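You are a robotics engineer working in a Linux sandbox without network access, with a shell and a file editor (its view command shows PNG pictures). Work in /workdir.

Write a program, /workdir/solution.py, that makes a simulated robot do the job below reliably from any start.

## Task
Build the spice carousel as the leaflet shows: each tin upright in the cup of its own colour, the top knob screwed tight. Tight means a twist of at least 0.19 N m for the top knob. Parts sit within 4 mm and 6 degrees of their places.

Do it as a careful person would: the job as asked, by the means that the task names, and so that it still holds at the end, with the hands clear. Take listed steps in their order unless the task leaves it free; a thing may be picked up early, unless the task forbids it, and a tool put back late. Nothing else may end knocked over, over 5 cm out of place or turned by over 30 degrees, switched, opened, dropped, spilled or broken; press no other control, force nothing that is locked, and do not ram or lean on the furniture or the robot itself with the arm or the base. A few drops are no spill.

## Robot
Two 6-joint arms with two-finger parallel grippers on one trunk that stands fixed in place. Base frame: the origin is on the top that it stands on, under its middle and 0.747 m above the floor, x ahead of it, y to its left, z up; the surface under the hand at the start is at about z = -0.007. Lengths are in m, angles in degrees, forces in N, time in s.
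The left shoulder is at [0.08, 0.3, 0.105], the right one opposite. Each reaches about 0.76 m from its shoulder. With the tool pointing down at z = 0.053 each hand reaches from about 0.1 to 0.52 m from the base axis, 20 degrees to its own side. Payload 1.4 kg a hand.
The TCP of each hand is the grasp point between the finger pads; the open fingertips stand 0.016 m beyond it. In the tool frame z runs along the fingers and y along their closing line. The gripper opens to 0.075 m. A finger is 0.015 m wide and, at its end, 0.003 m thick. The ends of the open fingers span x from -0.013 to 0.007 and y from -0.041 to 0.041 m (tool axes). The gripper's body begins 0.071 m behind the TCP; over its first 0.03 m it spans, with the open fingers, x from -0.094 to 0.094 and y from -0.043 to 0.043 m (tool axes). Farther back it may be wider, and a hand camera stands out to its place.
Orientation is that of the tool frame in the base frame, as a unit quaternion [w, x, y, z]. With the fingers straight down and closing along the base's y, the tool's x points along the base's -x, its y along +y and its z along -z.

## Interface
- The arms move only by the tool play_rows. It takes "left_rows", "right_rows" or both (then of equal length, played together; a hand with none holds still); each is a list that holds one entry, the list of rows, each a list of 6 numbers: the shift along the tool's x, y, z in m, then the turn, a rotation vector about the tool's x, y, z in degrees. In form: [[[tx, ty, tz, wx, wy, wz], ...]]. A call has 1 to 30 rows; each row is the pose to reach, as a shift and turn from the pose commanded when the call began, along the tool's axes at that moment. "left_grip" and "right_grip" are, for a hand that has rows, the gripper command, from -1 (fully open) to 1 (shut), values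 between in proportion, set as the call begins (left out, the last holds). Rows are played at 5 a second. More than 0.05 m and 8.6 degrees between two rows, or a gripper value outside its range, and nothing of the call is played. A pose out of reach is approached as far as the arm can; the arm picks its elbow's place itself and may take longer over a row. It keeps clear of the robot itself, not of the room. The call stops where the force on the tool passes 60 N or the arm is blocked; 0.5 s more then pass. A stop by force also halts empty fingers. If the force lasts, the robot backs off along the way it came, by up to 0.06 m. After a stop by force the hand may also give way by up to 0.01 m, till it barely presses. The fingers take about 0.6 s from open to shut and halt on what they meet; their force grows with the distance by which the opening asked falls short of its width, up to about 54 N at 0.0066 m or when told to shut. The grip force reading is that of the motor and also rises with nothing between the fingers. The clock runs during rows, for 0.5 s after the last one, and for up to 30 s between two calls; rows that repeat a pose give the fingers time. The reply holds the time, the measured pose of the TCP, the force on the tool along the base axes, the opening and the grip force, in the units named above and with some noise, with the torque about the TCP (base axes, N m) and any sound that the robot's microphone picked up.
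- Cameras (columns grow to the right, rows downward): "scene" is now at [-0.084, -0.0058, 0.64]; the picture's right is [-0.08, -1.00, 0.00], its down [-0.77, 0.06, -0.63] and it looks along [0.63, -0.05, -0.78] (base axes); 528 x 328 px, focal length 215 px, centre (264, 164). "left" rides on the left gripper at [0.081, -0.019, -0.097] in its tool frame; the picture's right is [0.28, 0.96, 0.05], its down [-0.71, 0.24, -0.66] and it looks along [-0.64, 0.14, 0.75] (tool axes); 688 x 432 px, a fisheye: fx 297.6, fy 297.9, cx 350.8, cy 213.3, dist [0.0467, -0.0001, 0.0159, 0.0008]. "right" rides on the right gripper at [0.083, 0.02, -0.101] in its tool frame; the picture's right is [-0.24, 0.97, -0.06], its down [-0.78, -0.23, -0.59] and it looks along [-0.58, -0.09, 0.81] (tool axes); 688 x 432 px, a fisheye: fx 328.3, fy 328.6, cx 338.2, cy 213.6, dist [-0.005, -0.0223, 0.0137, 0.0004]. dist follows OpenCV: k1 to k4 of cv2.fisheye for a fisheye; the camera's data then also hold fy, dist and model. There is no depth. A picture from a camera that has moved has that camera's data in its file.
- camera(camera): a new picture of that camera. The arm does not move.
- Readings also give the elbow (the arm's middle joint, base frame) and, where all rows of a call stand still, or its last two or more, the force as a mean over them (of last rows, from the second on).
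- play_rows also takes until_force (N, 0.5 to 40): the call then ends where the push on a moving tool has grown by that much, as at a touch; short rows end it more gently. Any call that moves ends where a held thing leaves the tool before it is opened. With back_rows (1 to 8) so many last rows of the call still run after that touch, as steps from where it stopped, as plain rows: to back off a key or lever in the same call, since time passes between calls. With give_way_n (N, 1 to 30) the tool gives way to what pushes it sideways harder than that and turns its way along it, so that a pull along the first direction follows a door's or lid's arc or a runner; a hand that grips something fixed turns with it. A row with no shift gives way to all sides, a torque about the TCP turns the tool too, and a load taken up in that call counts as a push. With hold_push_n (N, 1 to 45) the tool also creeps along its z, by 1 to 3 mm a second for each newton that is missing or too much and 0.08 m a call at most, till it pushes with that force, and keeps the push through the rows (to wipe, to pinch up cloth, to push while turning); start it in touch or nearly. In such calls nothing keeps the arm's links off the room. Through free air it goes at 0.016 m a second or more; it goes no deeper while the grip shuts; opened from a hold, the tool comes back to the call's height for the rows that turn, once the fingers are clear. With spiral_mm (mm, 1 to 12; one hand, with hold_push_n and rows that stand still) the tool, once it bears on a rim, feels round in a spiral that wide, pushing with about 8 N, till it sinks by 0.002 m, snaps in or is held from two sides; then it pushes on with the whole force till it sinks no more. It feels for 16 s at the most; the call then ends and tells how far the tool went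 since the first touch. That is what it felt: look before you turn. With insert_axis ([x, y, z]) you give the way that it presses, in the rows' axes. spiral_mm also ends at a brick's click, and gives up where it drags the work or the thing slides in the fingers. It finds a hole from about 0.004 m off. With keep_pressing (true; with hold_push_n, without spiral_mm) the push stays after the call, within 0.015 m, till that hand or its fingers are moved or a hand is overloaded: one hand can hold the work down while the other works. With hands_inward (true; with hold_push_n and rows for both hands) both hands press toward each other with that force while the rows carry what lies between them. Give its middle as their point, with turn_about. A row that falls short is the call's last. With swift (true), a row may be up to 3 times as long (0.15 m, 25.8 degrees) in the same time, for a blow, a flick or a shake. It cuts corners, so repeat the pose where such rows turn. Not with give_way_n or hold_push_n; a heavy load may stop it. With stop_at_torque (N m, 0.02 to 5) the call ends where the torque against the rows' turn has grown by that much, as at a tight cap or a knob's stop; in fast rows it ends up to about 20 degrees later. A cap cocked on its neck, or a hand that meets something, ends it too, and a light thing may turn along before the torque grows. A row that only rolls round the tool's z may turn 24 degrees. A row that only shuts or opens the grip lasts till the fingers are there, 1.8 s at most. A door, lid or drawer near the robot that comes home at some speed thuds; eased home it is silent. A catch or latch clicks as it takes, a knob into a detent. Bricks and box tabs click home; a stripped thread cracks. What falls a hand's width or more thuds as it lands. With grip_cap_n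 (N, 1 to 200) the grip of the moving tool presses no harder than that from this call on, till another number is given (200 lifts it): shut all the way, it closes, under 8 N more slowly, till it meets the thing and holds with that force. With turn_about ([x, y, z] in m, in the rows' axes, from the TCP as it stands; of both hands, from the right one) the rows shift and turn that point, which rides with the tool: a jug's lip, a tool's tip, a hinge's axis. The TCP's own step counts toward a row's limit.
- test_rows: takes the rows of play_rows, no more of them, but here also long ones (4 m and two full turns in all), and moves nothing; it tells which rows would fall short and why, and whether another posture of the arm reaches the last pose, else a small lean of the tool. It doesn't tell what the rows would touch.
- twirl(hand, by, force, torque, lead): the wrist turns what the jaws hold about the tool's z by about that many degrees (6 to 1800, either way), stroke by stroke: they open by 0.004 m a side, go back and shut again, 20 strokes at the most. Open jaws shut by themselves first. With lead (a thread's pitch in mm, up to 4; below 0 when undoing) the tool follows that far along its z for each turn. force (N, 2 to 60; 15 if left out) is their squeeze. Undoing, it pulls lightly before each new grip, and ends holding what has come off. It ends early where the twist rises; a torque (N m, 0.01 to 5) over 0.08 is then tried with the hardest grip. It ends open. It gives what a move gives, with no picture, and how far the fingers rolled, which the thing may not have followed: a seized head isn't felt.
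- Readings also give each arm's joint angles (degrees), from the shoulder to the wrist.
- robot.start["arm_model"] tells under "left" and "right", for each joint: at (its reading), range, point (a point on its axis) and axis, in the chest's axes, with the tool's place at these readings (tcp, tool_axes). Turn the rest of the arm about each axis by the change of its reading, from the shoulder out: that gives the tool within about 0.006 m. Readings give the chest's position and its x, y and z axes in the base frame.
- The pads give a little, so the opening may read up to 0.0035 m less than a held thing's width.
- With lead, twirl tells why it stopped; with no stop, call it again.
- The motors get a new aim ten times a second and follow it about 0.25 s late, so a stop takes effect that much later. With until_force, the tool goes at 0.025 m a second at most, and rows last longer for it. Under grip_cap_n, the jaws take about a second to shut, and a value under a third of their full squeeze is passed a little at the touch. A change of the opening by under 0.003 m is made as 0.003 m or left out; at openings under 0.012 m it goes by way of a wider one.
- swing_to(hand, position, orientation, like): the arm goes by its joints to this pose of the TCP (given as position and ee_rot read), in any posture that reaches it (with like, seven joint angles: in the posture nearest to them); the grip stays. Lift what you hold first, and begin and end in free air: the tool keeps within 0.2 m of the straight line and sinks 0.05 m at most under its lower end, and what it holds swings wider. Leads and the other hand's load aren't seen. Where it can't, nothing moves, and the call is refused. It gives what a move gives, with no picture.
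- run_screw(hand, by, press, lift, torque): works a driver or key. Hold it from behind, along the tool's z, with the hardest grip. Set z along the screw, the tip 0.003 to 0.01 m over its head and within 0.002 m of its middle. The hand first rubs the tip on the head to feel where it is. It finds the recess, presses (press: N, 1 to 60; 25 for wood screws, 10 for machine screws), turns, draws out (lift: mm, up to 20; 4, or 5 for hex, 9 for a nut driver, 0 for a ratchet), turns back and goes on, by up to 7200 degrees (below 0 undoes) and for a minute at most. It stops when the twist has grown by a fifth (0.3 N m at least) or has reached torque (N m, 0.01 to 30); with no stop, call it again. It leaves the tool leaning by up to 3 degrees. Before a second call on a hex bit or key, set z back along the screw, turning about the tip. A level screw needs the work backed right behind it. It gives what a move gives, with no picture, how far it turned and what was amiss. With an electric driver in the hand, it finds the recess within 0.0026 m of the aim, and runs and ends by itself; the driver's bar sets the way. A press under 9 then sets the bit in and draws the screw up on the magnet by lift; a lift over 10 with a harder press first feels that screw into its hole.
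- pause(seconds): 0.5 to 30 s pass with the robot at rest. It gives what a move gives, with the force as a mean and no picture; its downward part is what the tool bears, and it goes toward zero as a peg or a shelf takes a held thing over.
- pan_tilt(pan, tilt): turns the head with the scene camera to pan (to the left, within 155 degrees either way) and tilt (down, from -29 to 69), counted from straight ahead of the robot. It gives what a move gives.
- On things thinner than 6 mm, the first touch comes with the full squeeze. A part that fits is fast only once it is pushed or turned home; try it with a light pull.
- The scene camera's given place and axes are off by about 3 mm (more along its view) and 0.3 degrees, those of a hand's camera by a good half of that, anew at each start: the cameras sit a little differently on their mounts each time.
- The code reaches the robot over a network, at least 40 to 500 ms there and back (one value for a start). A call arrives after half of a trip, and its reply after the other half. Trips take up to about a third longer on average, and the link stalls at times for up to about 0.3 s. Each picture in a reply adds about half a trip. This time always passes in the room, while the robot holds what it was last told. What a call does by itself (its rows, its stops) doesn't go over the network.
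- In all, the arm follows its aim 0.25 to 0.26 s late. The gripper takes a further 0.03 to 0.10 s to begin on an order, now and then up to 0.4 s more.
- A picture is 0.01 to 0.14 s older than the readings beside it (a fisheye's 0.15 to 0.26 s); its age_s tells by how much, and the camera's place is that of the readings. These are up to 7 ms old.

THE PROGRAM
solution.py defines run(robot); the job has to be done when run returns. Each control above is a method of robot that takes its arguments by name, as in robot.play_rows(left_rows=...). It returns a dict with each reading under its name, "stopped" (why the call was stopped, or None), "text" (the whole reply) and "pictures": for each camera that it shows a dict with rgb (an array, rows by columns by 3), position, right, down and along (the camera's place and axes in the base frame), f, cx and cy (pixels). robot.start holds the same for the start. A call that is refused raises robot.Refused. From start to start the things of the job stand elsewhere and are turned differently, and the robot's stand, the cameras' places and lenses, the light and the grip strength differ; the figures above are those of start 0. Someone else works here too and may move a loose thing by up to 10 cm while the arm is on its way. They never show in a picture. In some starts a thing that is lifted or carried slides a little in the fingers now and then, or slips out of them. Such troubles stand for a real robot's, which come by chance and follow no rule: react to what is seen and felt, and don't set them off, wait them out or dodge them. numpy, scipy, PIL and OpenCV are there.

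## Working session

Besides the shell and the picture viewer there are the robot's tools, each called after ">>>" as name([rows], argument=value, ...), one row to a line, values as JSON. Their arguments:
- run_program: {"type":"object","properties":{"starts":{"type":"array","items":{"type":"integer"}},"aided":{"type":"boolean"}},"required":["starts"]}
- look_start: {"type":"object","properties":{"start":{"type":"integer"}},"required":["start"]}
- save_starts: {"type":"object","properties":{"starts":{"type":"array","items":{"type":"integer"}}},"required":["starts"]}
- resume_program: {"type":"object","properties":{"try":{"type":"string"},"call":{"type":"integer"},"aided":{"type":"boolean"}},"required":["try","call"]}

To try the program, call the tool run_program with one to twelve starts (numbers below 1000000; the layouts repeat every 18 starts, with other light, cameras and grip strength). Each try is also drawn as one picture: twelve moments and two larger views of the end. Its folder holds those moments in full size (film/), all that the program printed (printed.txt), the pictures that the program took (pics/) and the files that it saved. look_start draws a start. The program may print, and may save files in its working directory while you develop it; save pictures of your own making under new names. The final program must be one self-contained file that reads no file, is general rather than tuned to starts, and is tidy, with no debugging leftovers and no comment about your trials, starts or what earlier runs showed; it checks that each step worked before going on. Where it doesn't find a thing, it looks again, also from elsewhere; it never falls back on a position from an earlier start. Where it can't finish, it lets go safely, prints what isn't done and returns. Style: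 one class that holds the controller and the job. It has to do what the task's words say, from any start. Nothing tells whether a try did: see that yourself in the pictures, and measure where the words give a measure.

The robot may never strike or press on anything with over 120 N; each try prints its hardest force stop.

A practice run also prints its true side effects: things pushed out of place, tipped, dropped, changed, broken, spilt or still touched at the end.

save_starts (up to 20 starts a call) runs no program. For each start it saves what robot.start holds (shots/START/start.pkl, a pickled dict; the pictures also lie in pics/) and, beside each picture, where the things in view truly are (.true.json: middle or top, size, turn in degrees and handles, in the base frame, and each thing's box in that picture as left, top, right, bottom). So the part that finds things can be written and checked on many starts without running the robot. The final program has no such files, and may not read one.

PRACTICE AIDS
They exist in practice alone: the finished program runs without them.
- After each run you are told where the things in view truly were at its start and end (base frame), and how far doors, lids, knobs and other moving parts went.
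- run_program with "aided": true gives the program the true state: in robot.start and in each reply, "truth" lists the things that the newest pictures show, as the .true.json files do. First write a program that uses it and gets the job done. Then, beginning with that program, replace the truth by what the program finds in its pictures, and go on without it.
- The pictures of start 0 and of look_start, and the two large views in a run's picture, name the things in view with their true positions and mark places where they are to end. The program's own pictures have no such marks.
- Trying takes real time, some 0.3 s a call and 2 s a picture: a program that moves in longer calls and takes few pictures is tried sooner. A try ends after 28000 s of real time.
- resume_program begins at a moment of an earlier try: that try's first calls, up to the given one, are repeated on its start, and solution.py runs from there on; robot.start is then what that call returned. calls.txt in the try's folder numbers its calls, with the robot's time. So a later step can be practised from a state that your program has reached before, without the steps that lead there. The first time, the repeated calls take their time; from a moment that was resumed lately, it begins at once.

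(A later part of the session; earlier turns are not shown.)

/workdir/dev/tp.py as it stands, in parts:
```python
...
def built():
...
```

>>> run_program(starts=[193,194,195,196,197,198,199,308,309,310,311,312])

```text
start 193: the program ran to its end; ended at 1793 s after 763 calls; force stops 0; side effects: none; picture: runs/058_start193/film.png
truly, at the start (base frame, m): carousel base middle [0.336, 0.189, 0.089], turned -111.0 degrees; ball race middle [0.219, 0.283, 0.0], turned 0.0 degrees; paprika tin middle [0.153, -0.266, 0.02], turned 151.0 degrees; turmeric tin middle [0.351, -0.1, 0.02], turned 97.0 degrees; oregano tin middle [0.44, -0.034, 0.02], turned 84.0 degrees; cinnamon tin middle [0.235, 0.387, 0.02], turned -7.0 degrees; poppy tin middle [0.27, 0.023, 0.02], turned 117.0 degrees; garlic tin middle [0.427, 0.032, 0.02], turned 58.0 degrees; large turntable middle [0.478, 0.529, 0.011], turned 70.0 degrees; cumin tin middle [0.358, 0.01, 0.02], turned -110.0 degrees; sumac tin middle [0.428, -0.115, 0.02], turned -167.0 degrees; pepper tin middle [0.492, 0.141, 0.02], turned 74.0 degrees; ginger tin middle [0.209, 0.144, 0.02], turned 36.0 degrees; small turntable middle [0.459, 0.319, 0.021], turned -106.0 degrees; spacer column middle [0.176, -0.023, 0.021], turned 30.0 degrees; brass collar middle [0.493, 0.22, 0.0], turned -65.0 degrees
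truly, at the end (base frame, m): turmeric tin middle [0.317, 0.256, 0.054], turned 87.0 degrees; oregano tin middle [0.268, 0.206, 0.054], turned 124.0 degrees; cinnamon tin middle [0.286, 0.14, 0.054], turned -117.0 degrees; poppy tin middle [0.354, 0.122, 0.054], turned 137.0 degrees; large turntable middle [0.335, 0.189, 0.039], turned 16.0 degrees; cumin tin middle [0.352, 0.145, 0.139], turned -120.0 degrees; sumac tin middle [0.38, 0.206, 0.139], turned -97.0 degrees; pepper tin middle [0.319, 0.234, 0.139], turned 17.0 degrees; ginger tin middle [0.291, 0.173, 0.139], turned 48.0 degrees; small turntable middle [0.335, 0.189, 0.134], turned -114.0 degrees; brass collar middle [0.335, 0.19, 0.165], turned -45.0 degrees; top knob middle [0.335, 0.189, 0.189], turned -164.0 degrees

start 194: the program ran to its end; ended at 2034 s after 1094 calls; force stops 0; side effects: none; picture: runs/058_start194/film.png
truly, at the start (base frame, m): carousel base middle [0.276, 0.157, 0.102], turned -77.0 degrees; ball race middle [0.095, 0.171, 0.003], turned 152.0 degrees; paprika tin middle [0.446, 0.124, 0.025], turned -160.0 degrees; turmeric tin middle [0.221, -0.074, 0.025], turned -44.0 degrees; oregano tin middle [0.284, -0.188, 0.025], turned -102.0 degrees; cinnamon tin middle [0.097, 0.082, 0.025], turned 71.0 degrees; poppy tin middle [0.424, -0.172, 0.025], turned 160.0 degrees; garlic tin middle [0.218, 0.05, 0.025], turned -54.0 degrees; large turntable middle [0.225, 0.494, 0.015], turned 15.0 degrees; cumin tin middle [0.337, -0.049, 0.025], turned 176.0 degrees; sumac tin middle [0.396, 0.246, 0.025], turned -96.0 degrees; pepper tin middle [0.452, 0.054, 0.025], turned 171.0 degrees; ginger tin middle [0.456, -0.033, 0.025], turned 4.0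 degrees; small turntable middle [0.439, 0.417, 0.026], turned 99.0 degrees; spacer column middle [0.26, 0.294, 0.026], turned -38.0 degrees; brass collar middle [0.4, 0.108, 0.003], turned -166.0 degrees
truly, at the end (base frame, m): oregano tin middle [0.245, 0.227, 0.062], turned -2.0 degrees; cinnamon tin middle [0.199, 0.166, 0.062], turned 50.0 degrees; poppy tin middle [0.23, 0.094, 0.062], turned -150.0 degrees; garlic tin middle [0.307, 0.086, 0.062], turned 77.0 degrees; large turntable middle [0.276, 0.156, 0.046], turned -37.0 degrees; cumin tin middle [0.277, 0.21, 0.157], turned 158.0 degrees; sumac tin middle [0.224, 0.158, 0.157], turned -114.0 degrees; pepper tin middle [0.275, 0.105, 0.157], turned 113.0 degrees; ginger tin middle [0.33, 0.156, 0.157], turned 34.0 degrees; small turntable middle [0.277, 0.157, 0.151], turned 44.0 degrees; brass collar middle [0.276, 0.156, 0.186], turned 113.0 degrees; top knob middle [0.276, 0.157, 0.213], turned -27.0 degrees

start 195: the program ran to its end; ended at 1357 s after 785 calls; force stops 0; side effects: none; picture: runs/058_start195/film.png
truly, at the start (base frame, m): carousel base middle [0.241, 0.351, 0.092], turned -81.0 degrees; ball race middle [0.411, 0.178, -0.002], turned -125.0 degrees; paprika tin middle [0.25, -0.078, 0.019], turned 21.0 degrees; turmeric tin middle [0.04, -0.131, 0.019], turned -62.0 degrees; oregano tin middle [0.394, -0.094, 0.019], turned -81.0 degrees; cinnamon tin middle [0.324, 0.028, 0.019], turned 60.0 degrees; poppy tin middle [0.208, 0.189, 0.019], turned 68.0 degrees; garlic tin middle [0.464, 0.044, 0.019], turned 141.0 degrees; large turntable middle [0.376, 0.57, 0.01], turned 163.0 degrees; cumin tin middle [0.456, -0.184, 0.019], turned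 60.0 degrees; sumac tin middle [0.229, -0.305, 0.019], turned -10.0 degrees; pepper tin middle [0.241, 0.084, 0.019], turned 7.0 degrees; ginger tin middle [0.381, -0.162, 0.019], turned 152.0 degrees; small turntable middle [0.464, 0.31, 0.019], turned -112.0 degrees; spacer column middle [0.212, 0.024, 0.019], turned 120.0 degrees; brass collar middle [0.399, 0.099, -0.002], turned -178.0 degrees
truly, at the end (base frame, m): paprika tin middle [0.169, 0.335, 0.054], turned 50.0 degrees; turmeric tin middle [0.218, 0.282, 0.054], turned -4.0 degrees; oregano tin middle [0.289, 0.297, 0.054], turned 19.0 degrees; garlic tin middle [0.19, 0.405, 0.054], turned 151.0 degrees; large turntable middle [0.241, 0.351, 0.039], turned 162.0 degrees; cumin tin middle [0.242, 0.3, 0.144], turned 149.0 degrees; sumac tin middle [0.291, 0.353, 0.144], turned 59.0 degrees; pepper tin middle [0.239, 0.4, 0.144], turned 139.0 degrees; ginger tin middle [0.19, 0.348, 0.144], turned -118.0 degrees; small turntable middle [0.24, 0.351, 0.139], turned -133.0 degrees; brass collar middle [0.241, 0.351, 0.172], turned -96.0 degrees; top knob middle [0.241, 0.351, 0.197], turned 53.0 degrees

start 196: the program ran to its end; ended at 1286 s after 716 calls; force stops 0; side effects: none; picture: runs/058_start196/film.png
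truly, at the start (base frame, m): carousel base middle [0.312, 0.181, 0.088], turned -97.0 degrees; ball race middle [0.196, 0.317, -0.004], turned -86.0 degrees; paprika tin middle [0.462, 0.045, 0.017], turned -177.0 degrees; turmeric tin middle [0.126, 0.01, 0.017], turned 33.0 degrees; oregano tin middle [0.477, 0.274, 0.017], turned -173.0 degrees; cinnamon tin middle [0.241, -0.005, 0.017], turned -6.0 degrees; poppy tin middle [0.225, -0.218, 0.017], turned -123.0 degrees; garlic tin middle [0.276, -0.12, 0.017], turned 118.0 degrees; large turntable middle [0.156, 0.5, 0.008], turned -89.0 degrees; cumin tin middle [0.37, -0.285, 0.017], turned -139.0 degrees; sumac tin middle [0.323, -0.017, 0.017], turned -150.0 degrees; pepper tin middle [0.46, 0.139, 0.017], turned -78.0 degrees; ginger tin middle [0.155, 0.148, 0.017], turned 132.0 degrees; small turntable middle [0.376, 0.41, 0.017], turned -91.0 degrees; spacer column middle [0.207, 0.068, 0.017], turned 132.0 degrees; brass collar middle [0.479, -0.011, -0.004], turned 17.0 degrees
truly, at the end (base frame, m): paprika tin middle [0.302, 0.105, 0.051], turned 176.0 degrees; cinnamon tin middle [0.31, 0.248, 0.051], turned 87.0 degrees; poppy tin middle [0.246, 0.215, 0.051], turned 10.0 degrees; garlic tin middle [0.243, 0.145, 0.051], turned 114.0 degrees; large turntable middle [0.307, 0.177, 0.036], turned -123.0 degrees; cumin tin middle [0.314, 0.13, 0.139], turned -73.0 degrees; sumac tin middle [0.354, 0.185, 0.139], turned -94.0 degrees; pepper tin middle [0.298, 0.226, 0.139], turned -63.0 degrees; ginger tin middle [0.258, 0.169, 0.139], turned 137.0 degrees; small turntable middle [0.306, 0.177, 0.134], turned -126.0 degrees; brass collar middle [0.306, 0.177, 0.166], turned 12.0 degrees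; top knob middle [0.306, 0.177, 0.191], turned 3.0 degrees

start 197: the program ran to its end; ended at 1834 s after 809 calls; force stops 0; side effects: none; picture: runs/058_start197/film.png
truly, at the start (base frame, m): carousel base middle [0.171, 0.121, 0.097], turned 161.0 degrees; ball race middle [0.462, 0.069, -0.002], turned 26.0 degrees; paprika tin middle [0.375, 0.071, 0.02], turned 31.0 degrees; turmeric tin middle [0.26, -0.33, 0.02], turned 138.0 degrees; oregano tin middle [0.048, -0.149, 0.02], turned -84.0 degrees; cinnamon tin middle [0.263, -0.017, 0.02], turned -5.0 degrees; poppy tin middle [0.507, -0.256, 0.02], turned -63.0 degrees; garlic tin middle [0.303, -0.12, 0.02], turned 85.0 degrees; large turntable middle [0.207, 0.509, 0.011], turned 65.0 degrees; cumin tin middle [0.399, -0.155, 0.02], turned -33.0 degrees; sumac tin middle [0.185, -0.257, 0.02], turned 143.0 degrees; pepper tin middle [0.374, -0.069, 0.02], turned -143.0 degrees; ginger tin middle [0.237, -0.104, 0.02], turned -108.0 degrees; small turntable middle [0.4, 0.24, 0.021], turned -108.0 degrees; spacer column middle [0.194, -0.02, 0.021], turned -120.0 degrees; brass collar middle [0.528, -0.125, -0.002], turned 36.0 degrees
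truly, at the end (base frame, m): paprika tin middle [0.185, 0.046, 0.057], turned 12.0 degrees; oregano tin middle [0.227, 0.172, 0.057], turned -84.0 degrees; cinnamon tin middle [0.156, 0.195, 0.057], turned 56.0 degrees; poppy tin middle [0.099, 0.145, 0.057], turned 7.0 degrees; garlic tin middle [0.113, 0.07, 0.057], turned 176.0 degrees; large turntable middle [0.171, 0.12, 0.041], turned -109.0 degrees; cumin tin middle [0.134, 0.083, 0.151], turned 26.0 degrees; sumac tin middle [0.207, 0.085, 0.151], turned -97.0 degrees; pepper tin middle [0.206, 0.158, 0.151], turned -163.0 degrees; ginger tin middle [0.132, 0.157, 0.151], turned -98.0 degrees; small turntable middle [0.17, 0.121, 0.145], turned -179.0 degrees; brass collar middle [0.17, 0.121, 0.18], turned 86.0 degrees; top knob middle [0.17, 0.121, 0.206], turned 35.0 degrees

start 198: the program ran to its end; ended at 2087 s after 1028 calls; force stops 0; side effects: none; picture: runs/058_start198/film.png
truly, at the start (base frame, m): carousel base middle [0.385, 0.194, 0.095], turned -108.0 degrees; ball race middle [0.099, 0.143, -0.001], turned -8.0 degrees; paprika tin middle [0.22, -0.112, 0.021], turned 116.0 degrees; turmeric tin middle [0.138, 0.063, 0.021], turned 134.0 degrees; oregano tin middle [0.288, -0.291, 0.021], turned -60.0 degrees; cinnamon tin middle [0.465, 0.016, 0.021], turned 67.0 degrees; poppy tin middle [0.38, -0.016, 0.021], turned 176.0 degrees; garlic tin middle [0.333, -0.195, 0.021], turned 26.0 degrees; large turntable middle [0.411, 0.57, 0.011], turned 119.0 degrees; cumin tin middle [0.48, 0.106, 0.021], turned 108.0 degrees; sumac tin middle [0.459, -0.138, 0.021], turned -69.0 degrees; pepper tin middle [0.227, 0.146, 0.021], turned 146.0 degrees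; ginger tin middle [0.325, 0.079, 0.021], turned 144.0 degrees; small turntable middle [0.478, 0.339, 0.021], turned -92.0 degrees; spacer column middle [0.295, -0.071, 0.021], turned 151.0 degrees; brass collar middle [0.346, -0.096, -0.001], turned 178.0 degrees
truly, at the end (base frame, m): paprika tin middle [0.381, 0.267, 0.056], turned 179.0 degrees; turmeric tin middle [0.317, 0.23, 0.056], turned -104.0 degrees; oregano tin middle [0.317, 0.155, 0.056], turned -89.0 degrees; cinnamon tin middle [0.382, 0.119, 0.056], turned 98.0 degrees; large turntable middle [0.381, 0.193, 0.041], turned 60.0 degrees; cumin tin middle [0.405, 0.147, 0.148], turned 93.0 degrees; sumac tin middle [0.427, 0.215, 0.148], turned 5.0 degrees; pepper tin middle [0.359, 0.237, 0.148], turned 100.0 degrees; ginger tin middle [0.336, 0.17, 0.148], turned -72.0 degrees; small turntable middle [0.381, 0.193, 0.142], turned -108.0 degrees; brass collar middle [0.381, 0.193, 0.176], turned -158.0 degrees; top knob middle [0.381, 0.192, 0.202], turned -173.0 degrees

start 199: the program ran to its end; ended at 1889 s after 875 calls; force stops 0; side effects: none; picture: runs/058_start199/film.png
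truly, at the start (base frame, m): carousel base middle [0.284, 0.168, 0.097], turned -93.0 degrees; ball race middle [0.469, 0.22, -0.003], turned -26.0 degrees; paprika tin middle [0.433, -0.02, 0.019], turned -55.0 degrees; turmeric tin middle [0.255, -0.047, 0.019], turned -97.0 degrees; oregano tin middle [0.493, -0.056, 0.019], turned -48.0 degrees; cinnamon tin middle [0.393, -0.103, 0.019], turned -137.0 degrees; poppy tin middle [0.29, -0.247, 0.019], turned -95.0 degrees; garlic tin middle [0.152, 0.215, 0.019], turned -1.0 degrees; large turntable middle [0.161, 0.553, 0.009], turned -177.0 degrees; cumin tin middle [0.534, -0.263, 0.019], turned 16.0 degrees; sumac tin middle [0.31, -0.38, 0.019], turned -111.0 degrees; pepper tin middle [0.488, 0.082, 0.019], turned -127.0 degrees; ginger tin middle [0.136, 0.128, 0.019], turned 92.0 degrees; small turntable middle [0.431, 0.358, 0.02], turned -107.0 degrees; spacer column middle [0.203, -0.146, 0.02], turned 117.0 degrees; brass collar middle [0.364, 0.036, -0.003], turned -143.0 degrees
truly, at the end (base frame, m): paprika tin middle [0.254, 0.242, 0.057], turned 5.0 degrees; turmeric tin middle [0.203, 0.182, 0.057], turned -73.0 degrees; oregano tin middle [0.229, 0.109, 0.057], turned 44.0 degrees; cinnamon tin middle [0.305, 0.094, 0.057], turned -133.0 degrees; large turntable middle [0.28, 0.168, 0.041], turned 79.0 degrees; cumin tin middle [0.268, 0.116, 0.153], turned 76.0 degrees; sumac tin middle [0.332, 0.155, 0.153], turned -68.0 degrees; pepper tin middle [0.294, 0.22, 0.153], turned -129.0 degrees; ginger tin middle [0.228, 0.181, 0.153], turned 84.0 degrees; small turntable middle [0.28, 0.168, 0.147], turned -149.0 degrees; brass collar middle [0.28, 0.168, 0.183], turned 120.0 degrees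; top knob middle [0.28, 0.168, 0.21], turned -75.0 degrees

start 308: the program ran to its end; ended at 3062 s after 1478 calls; force stops 0; side effects: none; picture: runs/058_start308/film.png
truly, at the start (base frame, m): carousel base middle [0.326, 0.165, 0.096], turned -75.0 degrees; ball race middle [0.139, 0.358, -0.001], turned 84.0 degrees; paprika tin middle [0.389, -0.085, 0.02], turned 47.0 degrees; turmeric tin middle [0.396, 0.051, 0.02], turned 82.0 degrees; oregano tin middle [0.313, 0.002, 0.02], turned 18.0 degrees; cinnamon tin middle [0.306, -0.358, 0.02], turned -129.0 degrees; poppy tin middle [0.222, -0.049, 0.02], turned -39.0 degrees; garlic tin middle [0.555, -0.15, 0.02], turned 161.0 degrees; large turntable middle [0.303, 0.607, 0.011], turned -172.0 degrees; cumin tin middle [0.111, 0.01, 0.02], turned -36.0 degrees; sumac tin middle [0.25, -0.117, 0.02], turned 59.0 degrees; pepper tin middle [0.11, -0.151, 0.02], turned 19.0 degrees; ginger tin middle [0.474, -0.262, 0.02], turned -118.0 degrees; small turntable middle [0.405, 0.362, 0.021], turned -77.0 degrees; spacer column middle [0.457, -0.192, 0.021], turned -61.0 degrees; brass collar middle [0.464, -0.07, -0.001], turned -91.0 degrees
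truly, at the end (base frame, m): paprika tin middle [0.252, 0.194, 0.057], turned 148.0 degrees; turmeric tin middle [0.26, 0.12, 0.057], turned 83.0 degrees; oregano tin middle [0.33, 0.089, 0.057], turned 69.0 degrees; garlic tin middle [0.313, 0.238, 0.057], turned -126.0 degrees; large turntable middle [0.322, 0.164, 0.041], turned 126.0 degrees; cumin tin middle [0.35, 0.121, 0.15], turned 38.0 degrees; sumac tin middle [0.366, 0.192, 0.15], turned 162.0 degrees; pepper tin middle [0.294, 0.208, 0.15], turned 72.0 degrees; ginger tin middle [0.279, 0.137, 0.15], turned -84.0 degrees; small turntable middle [0.322, 0.164, 0.144], turned -103.0 degrees; brass collar middle [0.322, 0.164, 0.179], turned -75.0 degrees; top knob middle [0.322, 0.163, 0.205], turned 65.0 degrees

start 309: the program ran to its end; ended at 1526 s after 774 calls; force stops 0; side effects: none; picture: runs/058_start309/film.png
truly, at the start (base frame, m): carousel base middle [0.227, 0.171, 0.093], turned -30.0 degrees; ball race middle [0.359, 0.007, 0.002], turned -15.0 degrees; paprika tin middle [0.532, -0.203, 0.022], turned -21.0 degrees; turmeric tin middle [0.489, -0.279, 0.022], turned -132.0 degrees; oregano tin middle [0.367, 0.067, 0.022], turned -75.0 degrees; cinnamon tin middle [0.455, 0.003, 0.022], turned 67.0 degrees; poppy tin middle [0.4, -0.175, 0.022], turned 127.0 degrees; garlic tin middle [0.164, -0.453, 0.022], turned -42.0 degrees; large turntable middle [0.274, 0.438, 0.013], turned -114.0 degrees; cumin tin middle [0.366, -0.281, 0.022], turned 57.0 degrees; sumac tin middle [0.144, 0.011, 0.022], turned 52.0 degrees; pepper tin middle [0.208, -0.253, 0.022], turned 95.0 degrees; ginger tin middle [0.434, -0.108, 0.022], turned -7.0 degrees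; small turntable middle [0.417, 0.222, 0.023], turned -84.0 degrees; spacer column middle [0.486, -0.099, 0.023], turned -87.0 degrees; brass collar middle [0.21, -0.168, 0.002], turned 163.0 degrees
truly, at the end (base frame, m): carousel base middle [0.143, 0.116, 0.093], turned -29.0 degrees; paprika tin middle [0.094, 0.062, 0.056], turned 101.0 degrees; turmeric tin middle [0.163, 0.046, 0.056], turned -20.0 degrees; cinnamon tin middle [0.192, 0.167, 0.056], turned 109.0 degrees; poppy tin middle [0.122, 0.183, 0.056], turned 177.0 degrees; garlic tin middle [0.073, 0.131, 0.056], turned 108.0 degrees; large turntable middle [0.143, 0.115, 0.042], turned -163.0 degrees; cumin tin middle [0.127, 0.069, 0.144], turned 138.0 degrees; sumac tin middle [0.189, 0.1, 0.144], turned 162.0 degrees; pepper tin middle [0.157, 0.161, 0.144], turned -145.0 degrees; ginger tin middle [0.096, 0.131, 0.144], turned -8.0 degrees; small turntable middle [0.143, 0.115, 0.139], turned -153.0 degrees; brass collar middle [0.143, 0.116, 0.171], turned 173.0 degrees; top knob middle [0.143, 0.116, 0.195], turned 132.0 degrees

start 310: the program ran to its end; ended at 1500 s after 831 calls; force stops 0; side effects: none; picture: runs/058_start310/film.png
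truly, at the start (base frame, m): carousel base middle [0.305, 0.115, 0.096], turned -90.0 degrees; ball race middle [0.191, 0.282, 0.004], turned 55.0 degrees; paprika tin middle [0.201, -0.359, 0.024], turned 139.0 degrees; turmeric tin middle [0.424, -0.133, 0.024], turned -13.0 degrees; oregano tin middle [0.149, 0.005, 0.024], turned -15.0 degrees; cinnamon tin middle [0.326, -0.005, 0.024], turned 77.0 degrees; poppy tin middle [0.339, -0.239, 0.024], turned 109.0 degrees; garlic tin middle [0.426, 0.013, 0.024], turned 44.0 degrees; large turntable middle [0.241, 0.54, 0.015], turned 79.0 degrees; cumin tin middle [0.471, -0.199, 0.024], turned -45.0 degrees; sumac tin middle [0.18, 0.1, 0.024], turned 63.0 degrees; pepper tin middle [0.489, -0.055, 0.024], turned -10.0 degrees; ginger tin middle [0.25, -0.067, 0.024], turned -168.0 degrees; small turntable middle [0.425, 0.281, 0.025], turned -77.0 degrees; spacer column middle [0.237, -0.179, 0.025], turned 25.0 degrees; brass collar middle [0.429, 0.158, 0.004], turned -48.0 degrees
truly, at the end (base frame, m): carousel base middle [0.307, 0.101, 0.096], turned -67.0 degrees; paprika tin middle [0.361, 0.147, 0.059], turned -28.0 degrees; turmeric tin middle [0.295, 0.172, 0.059], turned -9.0 degrees; oregano tin middle [0.239, 0.126, 0.059], turned -11.0 degrees; cinnamon tin middle [0.251, 0.056, 0.059], turned 143.0 degrees; poppy tin middle [0.318, 0.031, 0.059], turned 153.0 degrees; garlic tin middle [0.373, 0.076, 0.059], turned 79.0 degrees; large turntable middle [0.307, 0.101, 0.044], turned 10.0 degrees; cumin tin middle [0.332, 0.06, 0.146], turned 39.0 degrees; sumac tin middle [0.348, 0.127, 0.146], turned 98.0 degrees; pepper tin middle [0.28, 0.143, 0.146], turned 64.0 degrees; ginger tin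 middle [0.265, 0.075, 0.146], turned -84.0 degrees; small turntable middle [0.306, 0.101, 0.141], turned -103.0 degrees; spacer column middle [0.306, 0.101, 0.088], turned 13.0 degrees; brass collar middle [0.307, 0.101, 0.174], turned 175.0 degrees; top knob middle [0.307, 0.101, 0.198], turned 12.0 degrees

start 311: the program ran to its end; ended at 1673 s after 831 calls; force stops 0; side effects: none; picture: runs/058_start311/film.png
truly, at the start (base frame, m): carousel base middle [0.177, 0.093, 0.095], turned 135.0 degrees; ball race middle [0.482, 0.056, 0.0], turned -156.0 degrees; paprika tin middle [0.38, -0.253, 0.021], turned 10.0 degrees; turmeric tin middle [0.182, -0.471, 0.021], turned -47.0 degrees; oregano tin middle [0.37, -0.163, 0.021], turned 121.0 degrees; cinnamon tin middle [0.291, -0.15, 0.021], turned -83.0 degrees; poppy tin middle [0.276, -0.223, 0.021], turned 53.0 degrees; garlic tin middle [0.176, -0.075, 0.021], turned 95.0 degrees; large turntable middle [0.362, 0.428, 0.012], turned -166.0 degrees; cumin tin middle [0.549, -0.266, 0.021], turned 136.0 degrees; sumac tin middle [0.416, -0.395, 0.021], turned -142.0 degrees; pepper tin middle [0.467, -0.116, 0.021], turned 129.0 degrees; ginger tin middle [0.159, -0.23, 0.021], turned 25.0 degrees; small turntable middle [0.438, 0.183, 0.022], turned -98.0 degrees; spacer column middle [0.322, -0.09, 0.022], turned 92.0 degrees; brass collar middle [0.312, -0.002, 0.0], turned 18.0 degrees
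truly, at the end (base frame, m): carousel base middle [0.179, 0.089, 0.095], turned 140.0 degrees; paprika tin middle [0.159, 0.017, 0.057], turned 156.0 degrees; poppy tin middle [0.126, 0.141, 0.057], turned 88.0 degrees; garlic tin middle [0.106, 0.069, 0.057], turned 150.0 degrees; large turntable middle [0.178, 0.089, 0.041], turned -135.0 degrees; cumin tin middle [0.197, 0.041, 0.148], turned -158.0 degrees; sumac tin middle [0.225, 0.107, 0.148], turned -68.0 degrees; pepper tin middle [0.159, 0.135, 0.148], turned -166.0 degrees; ginger tin middle [0.132, 0.069, 0.148], turned 89.0 degrees; small turntable middle [0.179, 0.088, 0.143], turned -113.0 degrees; brass collar middle [0.179, 0.088, 0.176], turned 102.0 degrees; top knob middle [0.179, 0.089, 0.202], turned 60.0 degrees

start 312: the program ran to its end; ended at 1824 s after 986 calls; force stops 0; side effects: none; picture: runs/058_start312/film.png
truly, at the start (base frame, m): carousel base middle [0.288, 0.184, 0.099], turned -54.0 degrees; ball race middle [0.509, 0.23, 0.004], turned 105.0 degrees; paprika tin middle [0.44, 0.18, 0.026], turned -72.0 degrees; turmeric tin middle [0.518, -0.018, 0.026], turned 52.0 degrees; oregano tin middle [0.324, -0.085, 0.026], turned -132.0 degrees; cinnamon tin middle [0.268, 0.011, 0.026], turned -3.0 degrees; poppy tin middle [0.482, 0.069, 0.026], turned 174.0 degrees; garlic tin middle [0.582, -0.039, 0.026], turned 136.0 degrees; large turntable middle [0.162, 0.509, 0.016], turned -120.0 degrees; cumin tin middle [0.113, 0.184, 0.026], turned -49.0 degrees; sumac tin middle [0.437, 0.267, 0.026], turned -26.0 degrees; pepper tin middle [0.176, -0.102, 0.026], turned -10.0 degrees; ginger tin middle [0.321, -0.175, 0.026], turned 78.0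 degrees; small turntable middle [0.422, 0.445, 0.026], turned 2.0 degrees; spacer column middle [0.398, -0.081, 0.026], turned 46.0 degrees; brass collar middle [0.34, 0.017, 0.004], turned 159.0 degrees
truly, at the end (base frame, m): paprika tin middle [0.239, 0.24, 0.061], turned -18.0 degrees; turmeric tin middle [0.21, 0.172, 0.061], turned 106.0 degrees; oregano tin middle [0.256, 0.114, 0.061], turned -87.0 degrees; cinnamon tin middle [0.329, 0.124, 0.061], turned 22.0 degrees; large turntable middle [0.284, 0.182, 0.046], turned 97.0 degrees; cumin tin middle [0.334, 0.18, 0.152], turned -30.0 degrees; sumac tin middle [0.286, 0.232, 0.152], turned -68.0 degrees; pepper tin middle [0.234, 0.185, 0.152], turned 35.0 degrees; ginger tin middle [0.282, 0.131, 0.152], turned 123.0 degrees; small turntable middle [0.284, 0.182, 0.146], turned -47.0 degrees; brass collar middle [0.284, 0.182, 0.18], turned 134.0 degrees; top knob middle [0.284, 0.182, 0.205], turned 105.0 degrees
```

```bash
cd /workdir && cat > sum.sh <<'E'
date; for d in /workdir/runs/$1_*; do f=$d/out.txt; [ -f $f ] || f=$d/printed.txt; echo "== ${d##*start} $(grep '  caught' $f | awk '{printf $4" "}') $(grep -E "Trying|built|Not done|HEARD|Trace|Error|PUSH" $f | grep -v 'left the tool' | sed 's/Trying again: //; s/The carousel is built. The knob was tightened with/BUILT/' | cut -c1-70 | sort | uniq -c | sort -rn | head -8 | sed 's/^ *//' | tr '\n' ';')"; done
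E
sh sum.sh 058
```

```text
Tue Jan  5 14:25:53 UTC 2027
== 193 True  1 the ball race catches on its way down;1 BUILT 0.46 N m.;
== 194 False False False True  3 a pose was out of reach;1 the turmeric is not in the hand;1 the knob does not go in;1 the garlic is not in the hand;1 the ball race is not in the hand;1 BUILT 0.41 N m.;
== 195 True  1 BUILT 0.41 N m.;
== 196 True  1 BUILT 0.45 N m.;
== 197 True  1 BUILT 0.45 N m.;
== 198 True  1 the spacer catches on its way down;1 the small turntable catches on its way down;1 a pose was out of reach;1 BUILT 0.67 N m.;
== 199 True  1 the paprika is not where it was;1 BUILT 0.53 N m.;
== 308 False False False False False False False False False False False False False False False False False False False False False False False False False False False False False False True  4 no hand can reach the ball race;3 the knob does not go in;1 the collar is not where it was;1 BUILT 0.45 N m.;
== 309 True  1 something has been moved;1 BUILT 0.42 N m.;
== 310 True  1 the cinnamon is not where it was;1 BUILT 0.43 N m.;
== 311 True  1 the sumac is not in the hand;1 the large turntable is not where it was;1 BUILT 0.49 N m.;
== 312 True  1 the sumac is not in the hand;1 the poppy is not in the hand;1 something has been moved;1 BUILT 0.43 N m.;
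```

```bash
cd /workdir && ls runs | tail -5 && ls -la src && wc -l src/* && cat mk.sh sum.sh
```

```text
058_start308
058_start309
058_start310
058_start311
058_start312
total 136
drwxr-xr-x 2 agent agent  4096 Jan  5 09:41 .
drwxr-xr-x 9 agent agent  4096 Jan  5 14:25 ..
-rw-r--r-- 1 agent agent 10234 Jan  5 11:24 a_head.py
-rw-r--r-- 1 agent agent  8900 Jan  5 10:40 a_shapes.py
-rw-r--r-- 1 agent agent  3543 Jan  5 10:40 b_init.py
-rw-r--r-- 1 agent agent  7215 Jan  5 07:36 c_motion.py
-rw-r--r-- 1 agent agent 14294 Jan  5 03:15 d_track.py
-rw-r--r-- 1 agent agent 14936 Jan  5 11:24 e_find.py
-rw-r--r-- 1 agent agent 11779 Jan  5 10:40 f_plan.py
-rw-r--r-- 1 agent agent 25096 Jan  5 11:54 g_hand.py
-rw-r--r-- 1 agent agent 11514 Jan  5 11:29 h_job.py
-rw-r--r-- 1 agent agent  7096 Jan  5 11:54 x_debug.py
   225 src/a_head.py
   180 src/a_shapes.py
    58 src/b_init.py
   147 src/c_motion.py
   259 src/d_track.py
   240 src/e_find.py
   199 src/f_plan.py
   457 src/g_hand.py
   248 src/h_job.py
    98 src/x_debug.py
  2111 total
#!/bin/sh
# mk.sh [until-part] [resume-pickle] : debug build
cd /workdir; cat src/[a-x]_*.py > solution.py; printf "UNTIL='%s'\nRESUME='%s'\nSAVE=1\nVERB=${VERB:-0}\nTROUBLES=${TR:-99}\n" "$1" "$2" >> solution.py; python -m py_compile solution.py
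date; for d in /workdir/runs/$1_*; do f=$d/out.txt; [ -f $f ] || f=$d/printed.txt; echo "== ${d##*start} $(grep '  caught' $f | awk '{printf $4" "}') $(grep -E "Trying|built|Not done|HEARD|Trace|Error|PUSH" $f | grep -v 'left the tool' | sed 's/Trying again: //; s/The carousel is built. The knob was tightened with/BUILT/' | cut -c1-70 | sort | uniq -c | sort -rn | head -8 | sed 's/^ *//' | tr '\n' ';')"; done
```

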